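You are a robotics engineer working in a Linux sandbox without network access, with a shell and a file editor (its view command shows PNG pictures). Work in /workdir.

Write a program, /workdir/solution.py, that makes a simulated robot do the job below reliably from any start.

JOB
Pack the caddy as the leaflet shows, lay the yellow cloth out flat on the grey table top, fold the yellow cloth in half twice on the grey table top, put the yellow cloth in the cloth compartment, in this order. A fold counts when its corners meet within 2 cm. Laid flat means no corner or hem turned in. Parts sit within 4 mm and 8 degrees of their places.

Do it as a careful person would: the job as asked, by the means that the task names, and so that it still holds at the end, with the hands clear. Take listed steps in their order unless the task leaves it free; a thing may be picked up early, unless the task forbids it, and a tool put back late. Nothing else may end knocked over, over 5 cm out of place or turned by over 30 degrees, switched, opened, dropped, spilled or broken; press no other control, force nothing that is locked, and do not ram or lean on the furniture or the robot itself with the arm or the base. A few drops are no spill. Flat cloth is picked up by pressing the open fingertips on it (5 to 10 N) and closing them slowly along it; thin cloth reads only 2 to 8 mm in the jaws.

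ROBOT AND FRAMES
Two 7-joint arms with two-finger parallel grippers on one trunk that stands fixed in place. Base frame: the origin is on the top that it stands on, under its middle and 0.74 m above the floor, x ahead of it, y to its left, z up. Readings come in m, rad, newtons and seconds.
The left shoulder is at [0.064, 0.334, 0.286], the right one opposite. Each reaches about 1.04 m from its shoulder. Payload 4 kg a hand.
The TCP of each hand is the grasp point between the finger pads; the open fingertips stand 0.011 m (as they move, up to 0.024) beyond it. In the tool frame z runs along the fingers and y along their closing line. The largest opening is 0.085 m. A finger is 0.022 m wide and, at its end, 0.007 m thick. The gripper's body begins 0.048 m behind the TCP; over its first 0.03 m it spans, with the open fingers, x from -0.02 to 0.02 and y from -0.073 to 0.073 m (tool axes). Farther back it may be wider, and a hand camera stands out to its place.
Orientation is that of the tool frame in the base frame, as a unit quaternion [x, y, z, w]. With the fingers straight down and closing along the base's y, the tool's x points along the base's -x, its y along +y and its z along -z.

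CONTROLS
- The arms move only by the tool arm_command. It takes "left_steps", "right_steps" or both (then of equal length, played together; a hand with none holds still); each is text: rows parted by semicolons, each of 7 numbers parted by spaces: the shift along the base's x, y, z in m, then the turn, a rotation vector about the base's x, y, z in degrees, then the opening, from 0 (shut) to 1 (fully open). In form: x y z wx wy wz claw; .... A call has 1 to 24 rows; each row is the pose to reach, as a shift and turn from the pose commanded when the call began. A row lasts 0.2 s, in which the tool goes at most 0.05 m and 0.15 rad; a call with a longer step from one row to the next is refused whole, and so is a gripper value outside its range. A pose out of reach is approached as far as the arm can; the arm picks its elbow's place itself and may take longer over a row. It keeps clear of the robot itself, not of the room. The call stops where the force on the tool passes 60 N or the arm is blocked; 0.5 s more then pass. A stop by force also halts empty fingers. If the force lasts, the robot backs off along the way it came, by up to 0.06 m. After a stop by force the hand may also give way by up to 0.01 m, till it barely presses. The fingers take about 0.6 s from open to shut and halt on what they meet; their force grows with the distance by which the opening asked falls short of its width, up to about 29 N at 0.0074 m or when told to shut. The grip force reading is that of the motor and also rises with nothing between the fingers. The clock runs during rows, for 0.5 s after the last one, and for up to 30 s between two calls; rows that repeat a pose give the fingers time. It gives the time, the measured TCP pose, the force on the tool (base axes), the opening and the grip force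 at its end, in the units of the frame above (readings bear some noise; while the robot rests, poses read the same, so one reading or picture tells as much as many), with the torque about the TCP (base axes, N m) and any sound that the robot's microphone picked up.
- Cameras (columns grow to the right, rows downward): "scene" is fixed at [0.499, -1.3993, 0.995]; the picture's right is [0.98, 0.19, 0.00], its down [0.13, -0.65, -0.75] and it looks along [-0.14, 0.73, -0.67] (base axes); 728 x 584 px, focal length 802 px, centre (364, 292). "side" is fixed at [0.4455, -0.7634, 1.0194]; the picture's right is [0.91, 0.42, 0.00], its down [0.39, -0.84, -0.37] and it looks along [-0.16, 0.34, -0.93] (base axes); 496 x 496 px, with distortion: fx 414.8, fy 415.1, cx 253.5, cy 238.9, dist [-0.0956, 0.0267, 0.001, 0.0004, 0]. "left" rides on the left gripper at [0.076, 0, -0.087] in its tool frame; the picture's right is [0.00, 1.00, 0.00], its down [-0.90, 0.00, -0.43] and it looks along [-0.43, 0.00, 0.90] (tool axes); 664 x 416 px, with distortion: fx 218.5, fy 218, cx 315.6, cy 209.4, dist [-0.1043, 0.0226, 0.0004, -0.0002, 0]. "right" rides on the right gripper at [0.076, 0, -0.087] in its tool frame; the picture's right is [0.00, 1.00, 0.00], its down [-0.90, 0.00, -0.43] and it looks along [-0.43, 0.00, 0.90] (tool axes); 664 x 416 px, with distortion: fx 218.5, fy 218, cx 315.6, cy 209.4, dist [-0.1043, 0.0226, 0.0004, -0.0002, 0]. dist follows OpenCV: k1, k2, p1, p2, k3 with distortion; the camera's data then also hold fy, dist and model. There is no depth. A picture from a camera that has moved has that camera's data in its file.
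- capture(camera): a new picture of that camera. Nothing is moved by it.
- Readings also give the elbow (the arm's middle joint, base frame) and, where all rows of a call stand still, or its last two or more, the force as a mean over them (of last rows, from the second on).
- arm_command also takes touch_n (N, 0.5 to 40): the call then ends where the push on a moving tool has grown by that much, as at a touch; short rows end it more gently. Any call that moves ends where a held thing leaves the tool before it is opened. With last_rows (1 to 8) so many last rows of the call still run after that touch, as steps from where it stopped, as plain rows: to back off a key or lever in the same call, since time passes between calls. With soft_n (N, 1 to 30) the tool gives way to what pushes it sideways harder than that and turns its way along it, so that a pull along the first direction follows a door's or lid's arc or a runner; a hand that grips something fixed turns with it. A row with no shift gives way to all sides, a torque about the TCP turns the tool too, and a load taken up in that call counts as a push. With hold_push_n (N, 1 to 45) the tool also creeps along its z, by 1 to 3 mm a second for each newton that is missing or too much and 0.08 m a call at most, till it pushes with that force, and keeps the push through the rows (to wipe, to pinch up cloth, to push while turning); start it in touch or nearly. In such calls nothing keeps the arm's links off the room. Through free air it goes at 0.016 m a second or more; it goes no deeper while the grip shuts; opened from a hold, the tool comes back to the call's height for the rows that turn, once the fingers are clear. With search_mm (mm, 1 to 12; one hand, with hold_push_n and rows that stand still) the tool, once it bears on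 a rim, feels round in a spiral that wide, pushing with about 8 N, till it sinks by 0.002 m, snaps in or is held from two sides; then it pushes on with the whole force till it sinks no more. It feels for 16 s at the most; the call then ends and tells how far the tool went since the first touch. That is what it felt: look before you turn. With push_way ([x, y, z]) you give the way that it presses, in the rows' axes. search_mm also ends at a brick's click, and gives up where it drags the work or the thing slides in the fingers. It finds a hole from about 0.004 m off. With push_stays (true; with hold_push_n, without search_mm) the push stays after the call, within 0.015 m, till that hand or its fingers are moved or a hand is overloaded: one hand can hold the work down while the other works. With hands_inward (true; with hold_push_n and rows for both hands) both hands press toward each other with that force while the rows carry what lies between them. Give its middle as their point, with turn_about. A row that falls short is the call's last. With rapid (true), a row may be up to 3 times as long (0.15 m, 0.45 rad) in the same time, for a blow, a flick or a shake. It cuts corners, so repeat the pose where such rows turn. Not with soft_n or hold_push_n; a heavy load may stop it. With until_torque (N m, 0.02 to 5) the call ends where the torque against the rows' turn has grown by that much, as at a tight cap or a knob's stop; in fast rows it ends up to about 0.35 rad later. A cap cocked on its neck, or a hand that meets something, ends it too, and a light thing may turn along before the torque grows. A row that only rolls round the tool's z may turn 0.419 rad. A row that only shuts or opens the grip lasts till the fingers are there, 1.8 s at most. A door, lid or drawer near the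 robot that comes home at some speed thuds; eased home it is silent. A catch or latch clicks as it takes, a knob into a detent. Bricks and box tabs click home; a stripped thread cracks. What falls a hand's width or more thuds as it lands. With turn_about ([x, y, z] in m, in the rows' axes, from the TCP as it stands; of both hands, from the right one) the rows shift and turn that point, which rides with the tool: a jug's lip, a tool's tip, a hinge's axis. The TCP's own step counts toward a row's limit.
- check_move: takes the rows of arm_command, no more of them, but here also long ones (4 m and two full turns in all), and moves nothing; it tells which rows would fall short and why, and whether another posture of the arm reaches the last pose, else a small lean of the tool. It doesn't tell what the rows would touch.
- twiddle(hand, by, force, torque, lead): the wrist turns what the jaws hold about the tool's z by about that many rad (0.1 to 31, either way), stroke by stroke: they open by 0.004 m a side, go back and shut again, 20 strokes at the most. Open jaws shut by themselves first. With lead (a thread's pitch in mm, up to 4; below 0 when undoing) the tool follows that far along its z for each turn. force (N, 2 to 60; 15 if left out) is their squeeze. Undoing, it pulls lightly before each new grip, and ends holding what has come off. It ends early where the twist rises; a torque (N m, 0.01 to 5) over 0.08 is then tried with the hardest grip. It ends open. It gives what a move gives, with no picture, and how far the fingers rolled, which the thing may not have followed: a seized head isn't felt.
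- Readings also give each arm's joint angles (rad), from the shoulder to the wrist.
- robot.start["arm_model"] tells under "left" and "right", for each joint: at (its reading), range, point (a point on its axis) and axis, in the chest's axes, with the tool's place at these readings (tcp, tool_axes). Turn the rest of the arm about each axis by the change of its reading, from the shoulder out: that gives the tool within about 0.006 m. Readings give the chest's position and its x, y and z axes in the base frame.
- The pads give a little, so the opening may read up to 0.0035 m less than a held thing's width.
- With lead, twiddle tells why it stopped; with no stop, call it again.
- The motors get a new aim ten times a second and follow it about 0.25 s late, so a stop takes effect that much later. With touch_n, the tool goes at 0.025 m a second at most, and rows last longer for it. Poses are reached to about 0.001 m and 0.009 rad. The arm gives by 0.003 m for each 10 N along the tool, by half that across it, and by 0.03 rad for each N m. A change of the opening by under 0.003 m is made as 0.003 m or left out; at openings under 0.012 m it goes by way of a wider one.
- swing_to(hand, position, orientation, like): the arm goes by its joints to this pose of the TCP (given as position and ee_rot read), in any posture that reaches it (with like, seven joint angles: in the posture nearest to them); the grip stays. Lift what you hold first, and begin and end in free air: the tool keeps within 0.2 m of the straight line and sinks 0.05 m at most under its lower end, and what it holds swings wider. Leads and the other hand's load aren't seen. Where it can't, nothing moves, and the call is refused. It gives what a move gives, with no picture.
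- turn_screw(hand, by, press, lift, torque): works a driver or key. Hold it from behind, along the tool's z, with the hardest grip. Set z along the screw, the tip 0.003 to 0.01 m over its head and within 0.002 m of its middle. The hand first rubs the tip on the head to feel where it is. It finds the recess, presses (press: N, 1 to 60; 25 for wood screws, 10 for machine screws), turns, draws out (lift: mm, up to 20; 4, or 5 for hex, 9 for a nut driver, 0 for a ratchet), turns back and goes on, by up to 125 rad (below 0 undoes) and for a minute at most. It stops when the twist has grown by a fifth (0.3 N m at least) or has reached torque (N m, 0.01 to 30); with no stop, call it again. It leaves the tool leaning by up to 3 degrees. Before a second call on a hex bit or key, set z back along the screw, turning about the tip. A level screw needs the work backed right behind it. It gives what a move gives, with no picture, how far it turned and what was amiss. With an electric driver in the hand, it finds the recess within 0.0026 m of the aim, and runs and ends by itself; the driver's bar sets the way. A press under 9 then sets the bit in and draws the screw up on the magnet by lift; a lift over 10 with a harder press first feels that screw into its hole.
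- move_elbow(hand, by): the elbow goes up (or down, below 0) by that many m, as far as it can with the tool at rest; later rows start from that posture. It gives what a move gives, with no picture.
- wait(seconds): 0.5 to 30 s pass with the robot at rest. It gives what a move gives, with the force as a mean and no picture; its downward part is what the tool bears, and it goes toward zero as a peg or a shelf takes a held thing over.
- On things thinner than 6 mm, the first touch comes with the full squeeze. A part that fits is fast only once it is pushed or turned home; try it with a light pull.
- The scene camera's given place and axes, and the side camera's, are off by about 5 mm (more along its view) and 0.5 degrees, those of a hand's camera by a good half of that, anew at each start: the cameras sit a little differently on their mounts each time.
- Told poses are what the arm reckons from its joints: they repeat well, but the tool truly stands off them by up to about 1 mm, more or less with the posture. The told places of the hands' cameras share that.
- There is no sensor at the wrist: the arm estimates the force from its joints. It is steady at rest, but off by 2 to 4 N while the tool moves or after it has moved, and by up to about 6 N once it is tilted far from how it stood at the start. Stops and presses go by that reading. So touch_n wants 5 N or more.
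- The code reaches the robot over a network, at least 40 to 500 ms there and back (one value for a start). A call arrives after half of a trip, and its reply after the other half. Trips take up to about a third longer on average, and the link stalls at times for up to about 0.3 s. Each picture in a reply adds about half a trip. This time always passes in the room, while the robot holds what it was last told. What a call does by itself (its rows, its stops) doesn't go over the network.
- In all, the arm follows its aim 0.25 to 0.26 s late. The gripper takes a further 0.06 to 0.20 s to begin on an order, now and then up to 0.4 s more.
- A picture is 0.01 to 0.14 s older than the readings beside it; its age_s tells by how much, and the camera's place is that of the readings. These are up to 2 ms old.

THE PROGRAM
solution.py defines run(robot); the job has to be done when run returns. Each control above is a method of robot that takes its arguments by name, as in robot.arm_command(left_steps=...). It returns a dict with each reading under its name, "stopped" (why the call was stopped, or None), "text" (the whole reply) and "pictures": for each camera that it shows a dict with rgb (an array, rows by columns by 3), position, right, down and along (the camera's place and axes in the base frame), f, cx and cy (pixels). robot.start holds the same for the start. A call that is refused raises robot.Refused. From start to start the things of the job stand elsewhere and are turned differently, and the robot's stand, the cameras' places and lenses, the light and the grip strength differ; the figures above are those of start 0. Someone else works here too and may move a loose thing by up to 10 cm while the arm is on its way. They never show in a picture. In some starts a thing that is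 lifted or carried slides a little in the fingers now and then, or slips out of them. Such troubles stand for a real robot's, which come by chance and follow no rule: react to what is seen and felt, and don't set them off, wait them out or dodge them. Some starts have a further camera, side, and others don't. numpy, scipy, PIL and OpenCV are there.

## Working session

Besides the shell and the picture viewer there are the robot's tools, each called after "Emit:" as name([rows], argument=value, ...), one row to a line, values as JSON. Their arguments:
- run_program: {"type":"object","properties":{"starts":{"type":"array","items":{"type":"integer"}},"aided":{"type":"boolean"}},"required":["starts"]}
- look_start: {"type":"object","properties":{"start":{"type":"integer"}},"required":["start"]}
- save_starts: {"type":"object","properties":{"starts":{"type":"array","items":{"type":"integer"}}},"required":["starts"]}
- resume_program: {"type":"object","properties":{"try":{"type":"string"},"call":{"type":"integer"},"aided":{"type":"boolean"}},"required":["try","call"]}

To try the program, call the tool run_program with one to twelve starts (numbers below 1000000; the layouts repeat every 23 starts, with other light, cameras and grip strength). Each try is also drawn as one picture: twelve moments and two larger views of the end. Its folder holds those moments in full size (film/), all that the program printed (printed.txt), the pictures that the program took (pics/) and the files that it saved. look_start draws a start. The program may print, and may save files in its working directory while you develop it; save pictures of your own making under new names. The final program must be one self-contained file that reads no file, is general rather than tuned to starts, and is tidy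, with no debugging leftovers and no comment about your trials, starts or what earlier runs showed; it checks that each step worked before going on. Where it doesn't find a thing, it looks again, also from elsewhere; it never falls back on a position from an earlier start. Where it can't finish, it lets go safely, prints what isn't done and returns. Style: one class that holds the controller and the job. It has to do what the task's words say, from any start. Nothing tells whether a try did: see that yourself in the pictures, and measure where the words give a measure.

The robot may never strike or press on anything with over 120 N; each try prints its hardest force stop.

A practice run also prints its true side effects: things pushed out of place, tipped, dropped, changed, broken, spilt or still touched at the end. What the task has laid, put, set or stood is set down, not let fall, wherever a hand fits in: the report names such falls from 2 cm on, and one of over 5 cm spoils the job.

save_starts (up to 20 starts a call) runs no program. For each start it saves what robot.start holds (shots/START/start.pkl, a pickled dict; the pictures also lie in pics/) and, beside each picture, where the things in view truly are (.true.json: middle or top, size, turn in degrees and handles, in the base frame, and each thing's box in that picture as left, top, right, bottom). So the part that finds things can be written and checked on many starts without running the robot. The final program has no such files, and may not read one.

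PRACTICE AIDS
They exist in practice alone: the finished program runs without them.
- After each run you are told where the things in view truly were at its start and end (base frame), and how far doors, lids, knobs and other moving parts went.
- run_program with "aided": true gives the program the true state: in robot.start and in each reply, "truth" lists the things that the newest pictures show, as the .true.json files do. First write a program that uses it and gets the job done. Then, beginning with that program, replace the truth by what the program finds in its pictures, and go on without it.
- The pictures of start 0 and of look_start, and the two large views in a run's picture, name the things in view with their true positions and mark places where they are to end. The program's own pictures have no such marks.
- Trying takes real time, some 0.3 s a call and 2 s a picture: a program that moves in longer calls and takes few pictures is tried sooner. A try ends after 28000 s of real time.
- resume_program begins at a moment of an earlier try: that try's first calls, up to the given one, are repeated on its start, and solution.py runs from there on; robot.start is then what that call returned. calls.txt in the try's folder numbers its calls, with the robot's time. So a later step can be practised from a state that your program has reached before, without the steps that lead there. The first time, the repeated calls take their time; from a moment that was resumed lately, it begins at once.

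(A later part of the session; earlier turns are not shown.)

Emit:
run_program(starts=[86,87,88,89,90,91,92,93,94,95,96,97], aided=true)

```text
start 86: the program ran to its end; ended at 904 s after 370 calls; force stops 0; side effects: none; picture: runs/081_start86/film.png
truly, at the start (base frame, m): optics caddy middle [0.545, -0.496, 0.014], turned 137.0 degrees; air blower middle [0.521, -0.694, 0.049], turned 102.0 degrees; lens cleaner bottle middle [0.247, -0.345, 0.044], turned -49.0 degrees; swab tube middle [0.13, -0.422, 0.04], turned 17.0 degrees; lens brush middle [0.308, -0.537, 0.037], turned 128.0 degrees; magnifying loupe middle [0.375, -0.282, 0.022], turned 116.0 degrees; blue cover glass pot middle [0.258, -0.431, 0.018], turned -108.0 degrees; orange cover glass pot middle [0.432, -0.642, 0.018], turned -20.0 degrees; yellow cloth middle [0.131, -0.12, 0.021], its own corners [[0.035, -0.149, 0.001], [0.096, -0.113, 0.001], [0.261, -0.09, 0.001], [0.154, -0.15, 0.018]], 19% lying open; grey table top top [0.318, -0.177, 0.0], turned -45.0 degrees; cloth compartment top [0.59, -0.538, 0.006], turned 137.0 degrees; leaflet middle [0.585, -0.176, 0.133], turned -55.0 degrees
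truly, at the end (base frame, m): optics caddy middle [0.545, -0.496, 0.014], turned 137.0 degrees; air blower middle [0.521, -0.694, 0.049], turned 102.0 degrees; lens cleaner bottle middle [0.247, -0.345, 0.044], turned -49.0 degrees; swab tube middle [0.13, -0.422, 0.04], turned 17.0 degrees; lens brush middle [0.308, -0.537, 0.037], turned 128.0 degrees; magnifying loupe middle [0.375, -0.282, 0.022], turned 116.0 degrees; blue cover glass pot middle [0.258, -0.431, 0.018], turned -108.0 degrees; orange cover glass pot middle [0.432, -0.642, 0.018], turned -20.0 degrees; yellow cloth middle [0.219, -0.033, 0.009], its own corners [[0.24, -0.204, 0.001], [0.234, -0.03, 0.008], [0.2, 0.144, 0.013], [0.242, -0.007, 0.001]], 40% lying open; grey table top top [0.318, -0.177, 0.0], turned -45.0 degrees; cloth compartment top [0.59, -0.538, 0.006], turned 137.0 degrees; leaflet middle [0.585, -0.176, 0.133], turned -55.0 degrees
; 19a 42A 40A 40a 37a 37a 36a 34A 34a 41A 46A 90g23> 91g24P 94g19X 97g15s 97g14 HURRY
flat[230] S15 sides 266 269 279 282 z 1 1 7 2 >17
f1[239]616s m12 p 0.0 0.2 o39=21,18 l w21 h124,120 t-120,107 r w18 h107,136 t-104,133
  hang w21,18 z24,31,10,37 | 11,-4,4 -27,-9,7  | S17 287,155,286,142 0.97 BAD
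unfold 51A 46A 44A; 46a 43a 39aNot done: lay out, fold and stow the cloth (time cap).
 end 904s

start 87: the program ran to its end; ended at 910 s after 396 calls; force stops 0; side effects: none; picture: runs/081_start87/film.png
truly, at the start (base frame, m): optics caddy middle [0.475, -0.41, 0.014], turned -45.0 degrees; air blower middle [0.241, -0.459, 0.049], turned 56.0 degrees; lens cleaner bottle middle [0.324, -0.511, 0.044], turned -21.0 degrees; swab tube middle [0.64, -0.636, 0.04], turned 81.0 degrees; lens brush middle [0.479, -0.721, 0.037], turned 159.0 degrees; magnifying loupe middle [0.313, -0.595, 0.022], turned -94.0 degrees; blue cover glass pot middle [0.413, -0.57, 0.018], turned 85.0 degrees; orange cover glass pot middle [0.544, -0.747, 0.018], turned 138.0 degrees; yellow cloth middle [0.185, -0.227, 0.017], its own corners [[0.1, -0.208, 0.001], [0.162, -0.25, 0.001], [0.322, -0.246, 0.001], [0.185, -0.284, 0.001]], 21% lying open; grey table top top [0.354, -0.212, 0.0], turned -45.0 degrees; cloth compartment top [0.431, -0.366, 0.006], turned -45.0 degrees; leaflet middle [0.593, -0.142, 0.133], turned -49.0 degrees
truly, at the end (base frame, m): optics caddy middle [0.475, -0.41, 0.014], turned -45.0 degrees; air blower middle [0.241, -0.459, 0.049], turned 56.0 degrees; lens cleaner bottle middle [0.324, -0.511, 0.044], turned -21.0 degrees; swab tube middle [0.64, -0.636, 0.04], turned 81.0 degrees; lens brush middle [0.479, -0.721, 0.037], turned 159.0 degrees; magnifying loupe middle [0.313, -0.595, 0.022], turned -94.0 degrees; blue cover glass pot middle [0.413, -0.57, 0.018], turned 85.0 degrees; orange cover glass pot middle [0.544, -0.747, 0.018], turned 138.0 degrees; yellow cloth middle [0.246, -0.124, 0.004],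 its own corners [[0.184, -0.191, 0.011], [0.215, -0.189, 0.002], [0.176, -0.181, 0.005], [0.178, -0.192, 0.007]], 27% lying open; grey table top top [0.354, -0.212, 0.0], turned -45.0 degrees; cloth compartment top [0.431, -0.366, 0.006], turned -45.0 degrees; leaflet middle [0.593, -0.142, 0.133], turned -49.0 degrees
; 21a 31A 62A 94g15> 94g17X 96g12s 95g17s 95g12 [S7]A 98g11 HURRY
flat[137] S8 sides 267 267 277 284 z 3 1 5 1 >13 >10 >0
f1[168]409s m8 p 0.1 0.1 o39=20,20 l w20 h118,119 t-122,120 r w20 h113,135 t-105,121
  hang w20,20 z20,21,37,19 | 4,15,-2 -17,-20,9  | S12 154,284,146,285 0.99 BAD
unfold 52A 49A 50A; 51A 53A 60A 57A 87P 96g11 HURRY
flat[316] S21 sides 257 269 277 273 z 1 10 8 1 >13 >4
f1[335]798s m8 p 0.0 0.1 o39=20,20 l w20 h117,126 t-121,119 r w20 h111,135 t-95,132
  hang w20,20 z9,46,22,25 | -30,0,-4 7,5,3  | S24 280,144,283,143 1.00 ok >-90
B2[372]871s m6 l* p 0.2 0.1 w20,32 z42,57 | 15,9,7 -36,16,10 24,3,11 -3,-28,22 max 60s
  wiped 2,-27,2 -8,12,5 3,10,7 3,4,11 max 40 | S26 135,151,138,151 1.04 BAD
unfoldNot done: lay out, fold and stow the cloth (time cap).
 end 910s

start 88: the program ran to its end; ended at 1064 s after 490 calls; force stops 0; side effects: none; picture: runs/081_start88/film.png
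truly, at the start (base frame, m): optics caddy middle [0.508, -0.435, 0.014], turned 135.0 degrees; air blower middle [0.619, -0.712, 0.049], turned -50.0 degrees; lens cleaner bottle middle [0.326, -0.475, 0.044], turned 166.0 degrees; swab tube middle [0.395, -0.641, 0.04], turned -159.0 degrees; lens brush middle [0.51, -0.76, 0.037], turned -161.0 degrees; magnifying loupe middle [0.241, -0.362, 0.022], turned -89.0 degrees; blue cover glass pot middle [0.358, -0.543, 0.018], turned 175.0 degrees; orange cover glass pot middle [0.224, -0.466, 0.018], turned 56.0 degrees; yellow cloth middle [0.108, -0.178, 0.018], its own corners [[0.027, -0.143, 0.001], [0.1, -0.183, 0.001], [0.237, -0.195, 0.001], [0.096, -0.242, 0.001]], 22% lying open; grey table top top [0.354, -0.212, 0.0], turned -45.0 degrees; cloth compartment top [0.552, -0.478, 0.006], turned 135.0 degrees; leaflet middle [0.623, -0.173, 0.133], turned -40.0 degrees
truly, at the end (base frame, m): optics caddy middle [0.508, -0.435, 0.014], turned 135.0 degrees; air blower middle [0.619, -0.712, 0.049], turned -50.0 degrees; lens cleaner bottle middle [0.326, -0.475, 0.044], turned 166.0 degrees; swab tube middle [0.395, -0.641, 0.04], turned -159.0 degrees; lens brush middle [0.51, -0.76, 0.037], turned -161.0 degrees; magnifying loupe middle [0.241, -0.362, 0.022], turned -89.0 degrees; blue cover glass pot middle [0.358, -0.543, 0.018], turned 175.0 degrees; orange cover glass pot middle [0.224, -0.466, 0.018], turned 56.0 degrees; yellow cloth middle [0.26, -0.093, 0.004], its own corners [[0.174, -0.215, 0.001], [0.193, -0.19, 0.001], [0.191, 0.022, 0.001], [0.252, 0.041, 0.001]], 48% lying open; grey table top top [0.354, -0.212, 0.0], turned -45.0 degrees; cloth compartment top [0.552, -0.478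, 0.006], turned 135.0 degrees; leaflet middle [0.629, -0.176, 0.133], turned -40.0 degrees
; 22a 57A 70A 56A 78P 81P 81A 96g13 HURRY
flat[132] S7 sides 264 274 276 282 z 2 15 6 3 >0
f1[143]350s m7 p 0.0 0.2 o39=21,21 l w21 h126,121 t-125,108 r w21 h110,137 t-105,136
  hang w21,21 z7,33,20,36 | -28,-8,-3 19,-6,-10  | S9 155,279,145,280 0.99 BAD
unfold 51A 39; 38A 91g23> 82A 94g21> 94g21X 97g14s 97g15 [S18Z 65s 65A] 98g18 HURRY
flat[312] S21 sides 266 261 268 272 z 1 1 3 15 >9
f1[321]733s m16 p 0.1 0.1 o39=21,21 l w21 h123,119 t-123,104 r w21 h121,125 t-106,123
  hang w21,21 z18,32,24,52 | 18,-18,4 -22,23,-13  | S23 130,286,144,291 1.02 BAD
unfold 50A 95g18; 95g18 HURRY
flat[374] S26 sides 261 263 269 251 z 1 1 4 11 >8
f1[384]857s m8 p 0.0 0.1 o39=21,21 l w21 h121,121 t-102,120 r w21 h123,126 t-120,109
  hang w21,21 z20,36,22,36 | -13,19,0 21,-10,-4  | S28 283,142,294,140 1.00 ok >-94 >-9
f2[431]948s m18 p 0.0 0.3 o39=21,17 l w21 h133,131 t r* w17 h129,128 t-131,-105,120,121 o39=21 r* w21 h131,125 t-132,-98,115,125 o45=21 r* w21 h129,124 t-131,-101,117,129 o33=21 r* w21 h129,132 t-131,-102,98,130 o55=23 r* w21 h127,131 t-128,-99,84,130 MISSNot done: lay out, fold and stow the cloth (time cap).
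 end 1064s

start 89: the program ran to its end; ended at 919 s after 429 calls; force stops 0; side effects: none; picture: runs/081_start89/film.png
truly, at the start (base frame, m): optics caddy middle [0.524, -0.461, 0.014], turned -42.0 degrees; air blower middle [0.427, -0.61, 0.049], turned -36.0 degrees; lens cleaner bottle middle [0.203, -0.363, 0.044], turned 55.0 degrees; swab tube middle [0.489, -0.645, 0.04], turned -47.0 degrees; lens brush middle [0.382, -0.686, 0.037], turned -134.0 degrees; magnifying loupe middle [0.275, -0.532, 0.022], turned -59.0 degrees; blue cover glass pot middle [0.342, -0.326, 0.018], turned -162.0 degrees; orange cover glass pot middle [0.517, -0.712, 0.018], turned -148.0 degrees; yellow cloth middle [0.136, -0.133, 0.015], its own corners [[0.052, -0.116, 0.001], [0.128, -0.157, 0.001], [0.271, -0.132, 0.001], [0.133, -0.204, 0.001]], 24% lying open; grey table top top [0.354, -0.212, 0.0], turned -45.0 degrees; cloth compartment top [0.478, -0.419, 0.006], turned -42.0 degrees; leaflet middle [0.659, -0.206, 0.133], turned -45.0 degrees
truly, at the end (base frame, m): optics caddy middle [0.524, -0.461, 0.014], turned -42.0 degrees; air blower middle [0.427, -0.61, 0.049], turned -36.0 degrees; lens cleaner bottle middle [0.203, -0.363, 0.044], turned 55.0 degrees; swab tube middle [0.489, -0.645, 0.04], turned -47.0 degrees; lens brush middle [0.382, -0.686, 0.037], turned -134.0 degrees; magnifying loupe middle [0.275, -0.532, 0.022], turned -59.0 degrees; blue cover glass pot middle [0.342, -0.326, 0.018], turned -162.0 degrees; orange cover glass pot middle [0.517, -0.712, 0.018], turned -148.0 degrees; yellow cloth middle [0.377, -0.075, 0.004], its own corners [[0.405, 0.11, 0.012], [0.324, -0.106, 0.013], [0.359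, -0.267, 0.001], [0.239, -0.018, 0.013]], 57% lying open; grey table top top [0.354, -0.212, 0.0], turned -45.0 degrees; cloth compartment top [0.478, -0.419, 0.006], turned -42.0 degrees; leaflet middle [0.659, -0.206, 0.133], turned -45.0 degrees
; 24a 26a 60A 88A 87A 98g20> 96g24s 96g15s 98g11 HURRY
flat[126] S8 sides 272 269 276 280 z 1 1 1 9 >9
f1[135]316s m10 p 0.0 0.0 o39=20,20 l w20 h115,120 t-95,119 r w20 h104,123 t-101,118
  hang w20,20 z21,42,41,28 | -21,12,2 -17,-1,-1  | S10 287,139,284,141 1.01 ok >74
B2[170]378s m9 r* p 0.0 0.3 w20,24 z40,39 | 20,-12,2 32,11,4 -32,3,7 -20,-3,11 max 64s
  wiped -1,-16,1 12,8,4 -10,-4,4 -2,12,11 max 28 | S12 142,143,151,138 0.99 BAD
unfold 25a 61; 61A 82A 95g24> 92g29s 95g19s 95g18 [S20Z 65s 65s 65A] 99g10 HURRY
flat[335] S24 sides 268 270 282 285 z 2 8 1 1 >25
f1[344]744s m7 p 0.1 0.1 o39=20,20 l w20 h121,130 t-121,108 r w20 h123,124 t-120,125
  hang w20,20 z16,32,23,20 | -1,6,-1 14,-15,-5  | S26 291,143,288,143 0.99 ok
B2[362]788s m12 l* p 0.3 0.0 w24,28 z39,45 | 12,-6,1 -26,-1,6 -13,-1,7 28,8,9 max 54s
  wiped -13,-6,1 1,10,1 19,-1,12 -7,-4,19 max 32 | S27 152,145,140,137 1.03 BAD
unfold 26a 45; 45ANot done: lay out, fold and stow the cloth (time cap).
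 end 919s

start 90: the program ran to its end; ended at 902 s after 382 calls; force stops 0; side effects: none; picture: runs/081_start90/film.png
truly, at the start (base frame, m): optics caddy middle [0.461, -0.388, 0.014], turned -41.0 degrees; air blower middle [0.326, -0.512, 0.049], turned 56.0 degrees; lens cleaner bottle middle [0.365, -0.588, 0.044], turned -81.0 degrees; swab tube middle [0.429, -0.685, 0.04], turned -166.0 degrees; lens brush middle [0.544, -0.581, 0.037], turned 54.0 degrees; magnifying loupe middle [0.123, -0.389, 0.022], turned -26.0 degrees; blue cover glass pot middle [0.262, -0.472, 0.018], turned -24.0 degrees; orange cover glass pot middle [0.208, -0.372, 0.018], turned -21.0 degrees; yellow cloth middle [0.12, -0.198, 0.017], its own corners [[0.031, -0.179, 0.001], [0.105, -0.221, 0.001], [0.258, -0.199, 0.001], [0.097, -0.261, 0.003]], 22% lying open; grey table top top [0.354, -0.212, 0.0], turned -45.0 degrees; cloth compartment top [0.414, -0.348, 0.006], turned -41.0 degrees; leaflet middle [0.667, -0.247, 0.133], turned -43.0 degrees
truly, at the end (base frame, m): optics caddy middle [0.461, -0.388, 0.014], turned -41.0 degrees; air blower middle [0.326, -0.512, 0.049], turned 56.0 degrees; lens cleaner bottle middle [0.365, -0.588, 0.044], turned -81.0 degrees; swab tube middle [0.429, -0.685, 0.04], turned -166.0 degrees; lens brush middle [0.544, -0.581, 0.037], turned 54.0 degrees; magnifying loupe middle [0.123, -0.389, 0.022], turned -26.0 degrees; blue cover glass pot middle [0.262, -0.472, 0.018], turned -24.0 degrees; orange cover glass pot middle [0.208, -0.372, 0.018], turned -21.0 degrees; yellow cloth middle [0.246, -0.084, 0.002], its own corners [[0.349, -0.176, 0.002], [0.141, -0.022, 0.001], [0.07, -0.1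, 0.007], [0.305, -0.223, 0.026]], 64% lying open; grey table top top [0.354, -0.212, 0.0], turned -45.0 degrees; cloth compartment top [0.414, -0.348, 0.006], turned -41.0 degrees; leaflet middle [0.667, -0.247, 0.133], turned -43.0 degrees
; 22a 31A 47A 71A 98g12> 94g17P 97g10s 97g6 HURRY
flat[117] S7 sides 279 279 282 279 z 5 1 1 10 >0
f1[126]317s m6 p 0.0 0.0 o39=21,21 l w21 h119,132 t-116,123 r w21 h121,124 t-122,120
  hang w21,21 z18,21,19,23 | -2,5,-12 4,-4,0  | S9 289,142,289,144 1.00 ok >-86
f2[160]386s m11 p 0.0 0.3 o39=24,21 l w24 h114,139 t r* w21 h94,131 t-139,-117,122,132 o39=39,27 l w39 h122,131 t r* w27 h119,122 t-139,-118,88,121
  hang w39,27 z1,1,49,28 | 7,-50,1 -37,-18,2 43,59,5 -13,9,8 max 112  | S11 205,219,140,148 0.83 BAD
unfold 30; 30a 29A 26a 40A 70A 40A 84P 88g35> 87g41s 93g28s 93g33 [S23Z 63sNot done: lay out, fold and stow the cloth (time cap).
 end 902s

start 91: the program ran to its end; ended at 895 s after 343 calls; force stops 0; side effects: none; picture: runs/081_start91/film.png
truly, at the start (base frame, m): optics caddy middle [0.485, -0.423, 0.014], turned -50.0 degrees; air blower middle [0.462, -0.747, 0.049], turned -54.0 degrees; lens cleaner bottle middle [0.213, -0.484, 0.044], turned -137.0 degrees; swab tube middle [0.421, -0.59, 0.04], turned 118.0 degrees; lens brush middle [0.419, -0.663, 0.037], turned 25.0 degrees; magnifying loupe middle [0.377, -0.549, 0.022], turned 76.0 degrees; blue cover glass pot middle [0.279, -0.55, 0.018], turned 154.0 degrees; orange cover glass pot middle [0.588, -0.658, 0.018], turned 29.0 degrees; yellow cloth middle [0.165, -0.224, 0.019], its own corners [[0.093, -0.184, 0.001], [0.147, -0.245, 0.001], [0.288, -0.268, 0.001], [0.171, -0.265, 0.01]], 19% lying open; grey table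 top top [0.354, -0.212, 0.0], turned -45.0 degrees; cloth compartment top [0.445, -0.375, 0.006], turned -50.0 degrees; leaflet middle [0.565, -0.102, 0.133], turned -45.0 degrees
truly, at the end (base frame, m): optics caddy middle [0.485, -0.423, 0.014], turned -50.0 degrees; air blower middle [0.462, -0.747, 0.049], turned -54.0 degrees; lens cleaner bottle middle [0.213, -0.484, 0.044], turned -137.0 degrees; swab tube middle [0.421, -0.59, 0.04], turned 118.0 degrees; lens brush middle [0.419, -0.663, 0.037], turned 25.0 degrees; magnifying loupe middle [0.377, -0.549, 0.022], turned 76.0 degrees; blue cover glass pot middle [0.279, -0.55, 0.018], turned 154.0 degrees; orange cover glass pot middle [0.588, -0.658, 0.018], turned 29.0 degrees; yellow cloth middle [0.158, -0.087, 0.008], its own corners [[0.298, -0.156, 0.009], [0.035, -0.156, 0.004], [0.038, -0.17, 0.001], [0.223, -0.038, 0.001]], 44% lying open; grey table top top [0.354, -0.212, 0.0], turned -45.0 degrees; cloth compartment top [0.445, -0.375, 0.006], turned -50.0 degrees; leaflet middle [0.565, -0.102, 0.133], turned -45.0 degrees
; 19a 31A 59A 97g24> 95g15X 97g10X 98g7 HURRY
flat[107] S6 sides 280 283 282 281 z 3 1 1 1 >25 >9 >9
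f1[134]363s m0 p 0.0 0.0 o39=20,20 l w20 h104,135 t-99,134 r w20 h120,123 t-115,117 o39=20 l w20 h107,134 t-101,133
  hang w20,20 z19,38,6,23 | -30,-8,0 9,8,1  | S10 282,139,265,152 1.01 BAD
unfold 49A 41A 42A; 52A 93g24> 92g13 HURRY
flat[252] S16 sides 269 277 264 274 z 6 1 9 1 >16
f1[261]688s m9 p 0.4 0.1 o39=20,20 l w20 h117,119 t-115,121 r w20 h106,127 t-104,122
  hang w20,20 z24,33,22,19 | -18,-5,-1 3,13,-6  | S18 281,148,288,142 0.99 ok >97 >4 >0
B2[306]805s m7 l* p 0.2 0.0 w24,20 z67,1 MISS | S22 281,127,262,149 1.02 BAD
unfold 47ANot done: lay out, fold and stow the cloth (time cap).
 end 895s

start 92: the program ran to its end; ended at 929 s after 340 calls; force stops 0; side effects: none; picture: runs/081_start92/film.png
truly, at the start (base frame, m): optics caddy middle [0.496, -0.417, 0.014], turned -46.0 degrees; air blower middle [0.439, -0.588, 0.049], turned -85.0 degrees; lens cleaner bottle middle [0.28, -0.409, 0.044], turned 97.0 degrees; swab tube middle [0.488, -0.771, 0.04], turned 165.0 degrees; lens brush middle [0.209, -0.511, 0.037], turned -151.0 degrees; magnifying loupe middle [0.202, -0.382, 0.022], turned -99.0 degrees; blue cover glass pot middle [0.564, -0.718, 0.018], turned -150.0 degrees; orange cover glass pot middle [0.505, -0.662, 0.018], turned 15.0 degrees; yellow cloth middle [0.158, -0.142, 0.018], its own corners [[0.085, -0.124, 0.001], [0.147, -0.155, 0.001], [0.286, -0.155, 0.001], [0.166, -0.186, 0.015]], 20% lying open; grey table top top [0.354, -0.212, 0.0], turned -45.0 degrees; cloth compartment top [0.453, -0.373, 0.006], turned -46.0 degrees; leaflet middle [0.647, -0.229, 0.133], turned -47.0 degrees
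truly, at the end (base frame, m): optics caddy middle [0.496, -0.417, 0.014], turned -46.0 degrees; air blower middle [0.439, -0.588, 0.049], turned -85.0 degrees; lens cleaner bottle middle [0.28, -0.409, 0.044], turned 97.0 degrees; swab tube middle [0.488, -0.771, 0.04], turned 165.0 degrees; lens brush middle [0.209, -0.511, 0.037], turned -151.0 degrees; magnifying loupe middle [0.202, -0.382, 0.022], turned -99.0 degrees; blue cover glass pot middle [0.564, -0.718, 0.018], turned -150.0 degrees; orange cover glass pot middle [0.505, -0.662, 0.018], turned 15.0 degrees; yellow cloth middle [0.237, 0.044, 0.012], its own corners [[0.245, -0.116, 0.001], [0.326, 0.021, 0.006], [0.179, 0.211, 0.001], [0.314, 0.002, 0.004]], 32% lying open; grey table top top [0.354, -0.212, 0.0], turned -45.0 degrees; cloth compartment top [0.453, -0.373, 0.006], turned -46.0 degrees; leaflet middle [0.647, -0.229, 0.133], turned -47.0 degrees
; 20A 29a 37A 80A 95g10P 97g5 HURRY
flat[97] S5 sides 284 283 276 279 z 7 1 1 1 >21
f1[107]315s m15 p 0.0 0.1 o39=20,20 l w20 h108,132 t-107,131 r w20 h120,121 t-117,119
  hang w20,20 z37,22,20,29 | -1,-1,-1 0,-4,-6  | S7 285,126,284,143 1.05 BAD >-84
f2[145]406s m20 p 0.0 0.3 o39=20,17 l w20 h127,130 t r* w17 h127,131 t-127,-120,125,134 o39=20 r* w20 h124,131 t-124,-104,106,134 o45=17 r* w17 h107,133 t-130,-103,108,136 o33=20 r* w20 h137,128 t-138,-86,89,132 o55=20 r* w20 h121,130 t-137,-68,68,133 MISS | S9 142,261,127,264 1.07 BAD
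unfold 47A 46A 28; 28A 58A 94g18 HURRY
flat[271] S15 sides 282 263 278 275 z 1 1 1 1 >14
f1[280]788s m5 p 0.0 0.0 o39=20,20 l w20 h119,121 t-121,116 r w20 h111,133 t-101,133
  hang w20,20 z19,21,8,38 | 4,10,-4 -29,-4,2  | S17 283,145,281,156 0.98 BAD
unfold 51ANot done: lay out, fold and stow the cloth (time cap).
 end 929s

start 93: the program ran to its end; ended at 898 s after 385 calls; force stops 0; side effects: none; picture: runs/081_start93/film.png
truly, at the start (base frame, m): optics caddy middle [0.478, -0.413, 0.014], turned -44.0 degrees; air blower middle [0.458, -0.642, 0.049], turned -95.0 degrees; lens cleaner bottle middle [0.391, -0.681, 0.044], turned -72.0 degrees; swab tube middle [0.394, -0.546, 0.04], turned 126.0 degrees; lens brush middle [0.202, -0.426, 0.037], turned -111.0 degrees; magnifying loupe middle [0.222, -0.365, 0.022], turned 23.0 degrees; blue cover glass pot middle [0.315, -0.522, 0.018], turned 127.0 degrees; orange cover glass pot middle [0.558, -0.744, 0.018], turned -14.0 degrees; yellow cloth middle [0.204, -0.168, 0.019], its own corners [[0.109, -0.147, 0.001], [0.204, -0.171, 0.001], [0.333, -0.166, 0.001], [0.2, -0.229, 0.001]], 21% lying open; grey table top top [0.354, -0.212, 0.0], turned -45.0 degrees; cloth compartment top [0.433, -0.37, 0.006], turned -44.0 degrees; leaflet middle [0.634, -0.201, 0.133], turned -47.0 degrees
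truly, at the end (base frame, m): optics caddy middle [0.478, -0.413, 0.014], turned -44.0 degrees; air blower middle [0.458, -0.642, 0.049], turned -95.0 degrees; lens cleaner bottle middle [0.391, -0.681, 0.044], turned -72.0 degrees; swab tube middle [0.394, -0.546, 0.04], turned 126.0 degrees; lens brush middle [0.202, -0.426, 0.037], turned -111.0 degrees; magnifying loupe middle [0.222, -0.365, 0.022], turned 23.0 degrees; blue cover glass pot middle [0.315, -0.522, 0.018], turned 127.0 degrees; orange cover glass pot middle [0.558, -0.744, 0.018], turned -14.0 degrees; yellow cloth middle [0.217, -0.149, 0.004], its own corners [[0.176, 0.031, 0.001], [0.377, -0.132, 0.014], [0.29, -0.171, 0.001], [0.043, -0.191, 0.012]], 74% lying open; grey table top top [0.354, -0.212, 0.0], turned -45.0 degrees; cloth compartment top [0.433, -0.37, 0.006], turned -44.0 degrees; leaflet middle [0.625, -0.216, 0.133], turned -43.0 degrees
; 21A 32A 46A 74A 96g19> 94g21s 95g10 HURRY
flat[118] S6 sides 281 268 279 272 z 6 1 1 13
f1[118]283s m6 p 0.1 0.0 o39=19,19 l w19 h117,117 t-118,121 r w19 h122,122 t-113,123
  hang w19,19 z25,23,18,24 | 7,0,-6 -7,8,-15  | S7 142,290,141,283 0.99 ok
B2[146]335s m8 r* p 0.0 0.3 w27,76 z50,13 MISS | S8 144,288,135,268 1.02 BAD
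unfold 49A 44A 50A; 96g11 HURRY
flat[215] S12 sides 278 271 267 266 z 6 15 1 10 >6
f1[224]516s m7 p 0.0 0.0 o39=19,19 l w19 h117,121 t-120,112 r w19 h121,120 t-104,117
  hang w19,19 z20,31,22,33 | -10,15,-11 15,-16,0  | S14 287,139,289,142 1.01 ok >-88 >0
B2[269]613s m8 l* p 0.3 0.0 w19,23 z1,41 MISS | S17 127,252,141,260 1.07 BAD
unfold 45A 47; 45A 43A 45a 38ANot done: lay out, fold and stow the cloth (time cap).
 end 898s

start 94: the program ran to its end; ended at 911 s after 390 calls; force stops 0; side effects: none; picture: runs/081_start94/film.png
truly, at the start (base frame, m): optics caddy middle [0.52, -0.48, 0.014], turned -46.0 degrees; air blower middle [0.425, -0.676, 0.049], turned 179.0 degrees; lens cleaner bottle middle [0.289, -0.316, 0.044], turned 128.0 degrees; swab tube middle [0.555, -0.712, 0.04], turned -31.0 degrees; lens brush middle [0.444, -0.753, 0.037], turned -32.0 degrees; magnifying loupe middle [0.169, -0.417, 0.022], turned -127.0 degrees; blue cover glass pot middle [0.262, -0.418, 0.018], turned -128.0 degrees; orange cover glass pot middle [0.317, -0.618, 0.018], turned 142.0 degrees; yellow cloth middle [0.078, -0.177, 0.015], its own corners [[0.008, -0.116, 0.001], [0.103, -0.154, 0.011], [0.208, -0.211, 0.001], [0.091, -0.271, 0.001]], 23% lying open; grey table top top [0.354, -0.212, 0.0], turned -45.0 degrees; cloth compartment top [0.477, -0.435, 0.006], turned -46.0 degrees; leaflet middle [0.598, -0.152, 0.133], turned -47.0 degrees
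truly, at the end (base frame, m): optics caddy middle [0.52, -0.48, 0.014], turned -46.0 degrees; air blower middle [0.425, -0.676, 0.049], turned 179.0 degrees; lens cleaner bottle middle [0.289, -0.316, 0.044], turned 128.0 degrees; swab tube middle [0.555, -0.712, 0.04], turned -31.0 degrees; lens brush middle [0.444, -0.753, 0.037], turned -32.0 degrees; magnifying loupe middle [0.169, -0.417, 0.022], turned -127.0 degrees; blue cover glass pot middle [0.262, -0.418, 0.018], turned -128.0 degrees; orange cover glass pot middle [0.317, -0.618, 0.018], turned 142.0 degrees; yellow cloth middle [0.27, 0.004, 0.005], its own corners [[0.176, 0.099, 0.001], [0.185, -0.098, 0.001], [0.218, -0.106, 0.014], [0.218, 0.097, 0.015]], 46% lying open; grey table top top [0.354, -0.212, 0.0], turned -45.0 degrees; cloth compartment top [0.477, -0.435, 0.006], turned -46.0 degrees; leaflet middle [0.598, -0.152, 0.133], turned -47.0 degrees
; 22a 55A 75A 95g36> 96g19P 98g10X 99g7
flat[96] S6 sides 284 285 286 273 z 3 1 4 6 >28
f1[107]277s m15 p 0.1 0.1 o39=0,17 l w0 h132,132 t-124,132 r w17 h121,128 t-115,123 o39=19 l w19 h102,129 t-90,129
  hang w19,17 z13,14,52,29 | 1,18,-5 -4,-34,-4  | S8 305,136,283,124 1.04 BAD
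unfold 49A 50A 42A; 46A 74A 86A 93g18> 93g18P 96g9 HURRY
flat[267] S17 sides 276 269 270 261 z 3 8 12 14 >15 >-9
f1[285]695s m7 p 0.0 0.2 o39=19,17 l w19 h130,119 t-104,119 r w17 h110,140 t-101,131 o39=19 l w19 h130,119 t-104,118 o45=24 l w24 h105,118 t-79,117
  hang w24,17 z20,10,40,51 | -30,22,-13 -35,-6,-14  | S20 148,289,141,284 1.01 ok >17
f2[331]792s m18 p 0.3 0.0 o39=17,29 l* w17 h114,127 t-118,-93,113,118 r w29 h118,126 t o39=19 l* w19 h107,120 t-108,-87,95,104 o45=19 l* w19 h106,113 t-109,-87,95,103 o33=19 l* w19 h95,119 t-95,-81,94,103 o55=77 l* w77 h90,107 t-86,-80,75,89 MISS | S22 200,146,289,189 0.93 BAD
unfoldNot done: lay out, fold and stow the cloth (time cap).
 end 911s

start 95: the program ran to its end; ended at 897 s after 403 calls; force stops 0; side effects: none; picture: runs/081_start95/film.png
truly, at the start (base frame, m): optics caddy middle [0.528, -0.461, 0.014], turned -39.0 degrees; air blower middle [0.582, -0.714, 0.049], turned -143.0 degrees; lens cleaner bottle middle [0.425, -0.621, 0.044], turned 12.0 degrees; swab tube middle [0.269, -0.511, 0.04], turned 87.0 degrees; lens brush middle [0.515, -0.684, 0.037], turned 127.0 degrees; magnifying loupe middle [0.445, -0.691, 0.022], turned 52.0 degrees; blue cover glass pot middle [0.202, -0.368, 0.018], turned 156.0 degrees; orange cover glass pot middle [0.312, -0.554, 0.018], turned 126.0 degrees; yellow cloth middle [0.17, -0.186, 0.019], its own corners [[0.081, -0.141, 0.001], [0.176, -0.189, 0.001], [0.301, -0.207, 0.001], [0.15, -0.268, 0.001]], 23% lying open; grey table top top [0.354, -0.212, 0.0], turned -45.0 degrees; cloth compartment top [0.48, -0.422, 0.006], turned -39.0 degrees; leaflet middle [0.624, -0.158, 0.133], turned -44.0 degrees
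truly, at the end (base frame, m): optics caddy middle [0.528, -0.461, 0.014], turned -39.0 degrees; air blower middle [0.582, -0.714, 0.049], turned -143.0 degrees; lens cleaner bottle middle [0.425, -0.621, 0.044], turned 12.0 degrees; swab tube middle [0.269, -0.511, 0.04], turned 87.0 degrees; lens brush middle [0.515, -0.684, 0.037], turned 127.0 degrees; magnifying loupe middle [0.445, -0.691, 0.022], turned 52.0 degrees; blue cover glass pot middle [0.202, -0.368, 0.018], turned 156.0 degrees; orange cover glass pot middle [0.312, -0.554, 0.018], turned 126.0 degrees; yellow cloth middle [0.269, 0.074, 0.004], its own corners [[0.468, 0.074, 0.004], [0.27, -0.12, 0.001], [0.076, 0.083, 0.014], [0.266, 0.202, 0.011]], 85% lying open; grey table top top [0.354, -0.212, 0.0], turned -45.0 degrees; cloth compartment top [0.48, -0.422, 0.006], turned -39.0 degrees; leaflet middle [0.632, -0.165, 0.133], turned -44.0 degrees
; 23A 37A 89g22> 92g16X 96g7s 96g9X 96g7
flat[90] S6 sides 284 274 279 282 z 1 1 1 9 >-4
f1[99]231s m7 p 0.1 0.0 o39=20,20 l w20 h110,136 t-103,134 r w20 h122,122 t-124,115
  hang w20,20 z19,37,6,24 | -29,-6,-3 5,5,0  | S8 142,282,154,286 0.99 BAD
unfold 51A 44A 49A; 49A 76A 95g15X 97g9 HURRY
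flat[239] S15 sides 280 285 272 270 z 1 1 8 17 >8
f1[248]567s m4 p 0.0 0.0 o39=20,20 l w20 h128,128 t-121,121 r w20 h125,123 t-115,120
  hang w20,20 z19,18,19,25 | -5,16,-16 0,3,-10  | S17 287,143,285,142 1.00 ok >81
B2[282]638s m10 r* p 0.0 0.3 w24,15 z40,58 | 21,11,3 20,9,13 -15,-6,17 -26,-13,45 max 52s
  wiped 5,8,2 -10,-10,3 6,6,6 0,-4,12 max 22 | S19 148,146,143,143 0.99 ok
stow[304] >2 laid 31 z 48,30,35,27 wipes | S21 150,142,149,144 0.96 ok max 23 K 66,74,16 73,80,11 69,83,12 54,67,9 max 23 DONE

unfold 25a 42; 42A 81ANot done: lay out, fold and stow the cloth (time cap).
 end 897s

start 96: the program ran to its end; ended at 887 s after 353 calls; force stops 0; side effects: none; picture: runs/081_start96/film.png
truly, at the start (base frame, m): optics caddy middle [0.51, -0.428, 0.014], turned -43.0 degrees; air blower middle [0.586, -0.728, 0.049], turned 102.0 degrees; lens cleaner bottle middle [0.38, -0.513, 0.044], turned 51.0 degrees; swab tube middle [0.49, -0.661, 0.04], turned 163.0 degrees; lens brush middle [0.348, -0.3, 0.037], turned -99.0 degrees; magnifying loupe middle [0.302, -0.489, 0.022], turned -118.0 degrees; blue cover glass pot middle [0.194, -0.457, 0.018], turned -148.0 degrees; orange cover glass pot middle [0.408, -0.575, 0.018], turned -14.0 degrees; yellow cloth middle [0.179, -0.233, 0.017], its own corners [[0.105, -0.177, 0.001], [0.201, -0.192, 0.015], [0.313, -0.252, 0.001], [0.159, -0.301, 0.001]], 24% lying open; grey table top top [0.354, -0.212, 0.0], turned -45.0 degrees; cloth compartment top [0.465, -0.386, 0.006], turned -43.0 degrees; leaflet middle [0.59, -0.125, 0.133], turned -45.0 degrees
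truly, at the end (base frame, m): optics caddy middle [0.51, -0.428, 0.014], turned -43.0 degrees; air blower middle [0.586, -0.728, 0.049], turned 102.0 degrees; lens cleaner bottle middle [0.38, -0.513, 0.044], turned 51.0 degrees; swab tube middle [0.49, -0.661, 0.04], turned 163.0 degrees; lens brush middle [0.348, -0.3, 0.037], turned -99.0 degrees; magnifying loupe middle [0.302, -0.489, 0.022], turned -118.0 degrees; blue cover glass pot middle [0.194, -0.457, 0.018], turned -148.0 degrees; orange cover glass pot middle [0.408, -0.575, 0.018], turned -14.0 degrees; yellow cloth middle [0.204, -0.131, 0.002], its own corners [[0.199, -0.323, 0.004], [0.008, -0.126, 0.01], [0.202, 0.062, 0.011], [0.394, -0.129, 0.018]], 95% lying open; grey table top top [0.354, -0.212, 0.0], turned -45.0 degrees; cloth compartment top [0.465, -0.386, 0.006], turned -43.0 degrees; leaflet middle [0.59, -0.125, 0.133], turned -45.0 degrees
; 24a 43A 42a 38a 34a 34a 42A 66A! 34a 34a 35a 48A 46A 47a 43a 42A 41a 49A 63A 93g25> 91g22P 95g22sNot done: lay out, fold and stow the cloth (time cap).
 end 887s

start 97: the program ran to its end; ended at 966 s after 402 calls; force stops 0; side effects: none; picture: runs/081_start97/film.png
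truly, at the start (base frame, m): optics caddy middle [0.548, -0.486, 0.014], turned 133.0 degrees; air blower middle [0.5, -0.669, 0.049], turned -67.0 degrees; lens cleaner bottle middle [0.324, -0.576, 0.044], turned -158.0 degrees; swab tube middle [0.438, -0.599, 0.04], turned 111.0 degrees; lens brush middle [0.275, -0.471, 0.037], turned -96.0 degrees; magnifying loupe middle [0.241, -0.37, 0.022], turned 165.0 degrees; blue cover glass pot middle [0.39, -0.674, 0.018], turned 20.0 degrees; orange cover glass pot middle [0.639, -0.719, 0.018], turned -130.0 degrees; yellow cloth middle [0.17, -0.23, 0.016], its own corners [[0.115, -0.227, 0.001], [0.176, -0.221, 0.001], [0.299, -0.22, 0.001], [0.159, -0.3, 0.001]], 23% lying open; grey table top top [0.354, -0.212, 0.0], turned -45.0 degrees; cloth compartment top [0.59, -0.532, 0.006], turned 133.0 degrees; leaflet middle [0.619, -0.211, 0.133], turned -41.0 degrees
truly, at the end (base frame, m): optics caddy middle [0.548, -0.486, 0.014], turned 133.0 degrees; air blower middle [0.5, -0.669, 0.049], turned -67.0 degrees; lens cleaner bottle middle [0.324, -0.576, 0.044], turned -158.0 degrees; swab tube middle [0.438, -0.599, 0.04], turned 111.0 degrees; lens brush middle [0.275, -0.471, 0.037], turned -96.0 degrees; magnifying loupe middle [0.241, -0.37, 0.022], turned 165.0 degrees; blue cover glass pot middle [0.39, -0.674, 0.018], turned 20.0 degrees; orange cover glass pot middle [0.639, -0.719, 0.018], turned -130.0 degrees; yellow cloth middle [0.602, -0.498, 0.018], its own corners [[0.536, -0.441, 0.029], [0.569, -0.43, 0.007], [0.553, -0.627, 0.023], [0.541, -0.622, 0.007]], 31% lying open; grey table top top [0.354, -0.212, 0.0], turned -45.0 degrees; cloth compartment top [0.59, -0.532, 0.006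], turned 133.0 degrees; leaflet middle [0.619, -0.211, 0.133], turned -41.0 degrees
; 22a 40A 39A 44A 44A 41a 24a 40A 64A 94g21P 95g19X 98g12 HURRY
flat[186] S11 sides 282 278 270 265 z 12 10 4 22
f1[186]506s m11 p 0.1 0.1 o39=21,21 l w21 h108,142 t-101,133 r w21 h125,124 t-117,105 o39=21 l w21 h106,140 t-99,132 o45=21 l w21 h103,127 t-95,120
  hang w21,21 z25,39,16,33 | -24,-6,-8 -9,12,-22  | S12 142,286,146,284 0.99 ok >0
B2[245]613s m14 r* p 0.0 0.3 w24,18 z52,1 MISS | S14 125,266,145,280 1.07 BAD
unfold 49A 43A 92g32; 92g31s 95g9 HURRY
flat[317] S19 sides 269 276 280 277 z 1 6 1 1
f1[317]778s m13 p 0.1 0.1 o39=21,21 l w21 h119,125 t-119,118 r w21 h119,122 t-116,120
  hang w21,21 z22,21,20,23 | 1,-1,-3 1,1,-1  | S20 140,286,140,284 1.00 ok
B2[340]820s m5 l* p 0.3 0.0 w32,24 z39,42 | 28,3,1 28,5,4 -30,-7,8 -25,-1,13 max 59s
  wiped 6,2,1 6,3,2 7,2,12 -19,-7,20 max 27 | S21 145,144,144,147 0.99 ok
stow[364] >-81 laid 195 z 27,7,34,7 wipes | S23 133,215,149,224 0.99 BAD max 198 K 102,-21,29 87,-53,7 -45,94,23 -33,99,7 max 198 redo

unfoldNot done: lay out, fold and stow the cloth (time cap).
 end 966s
```

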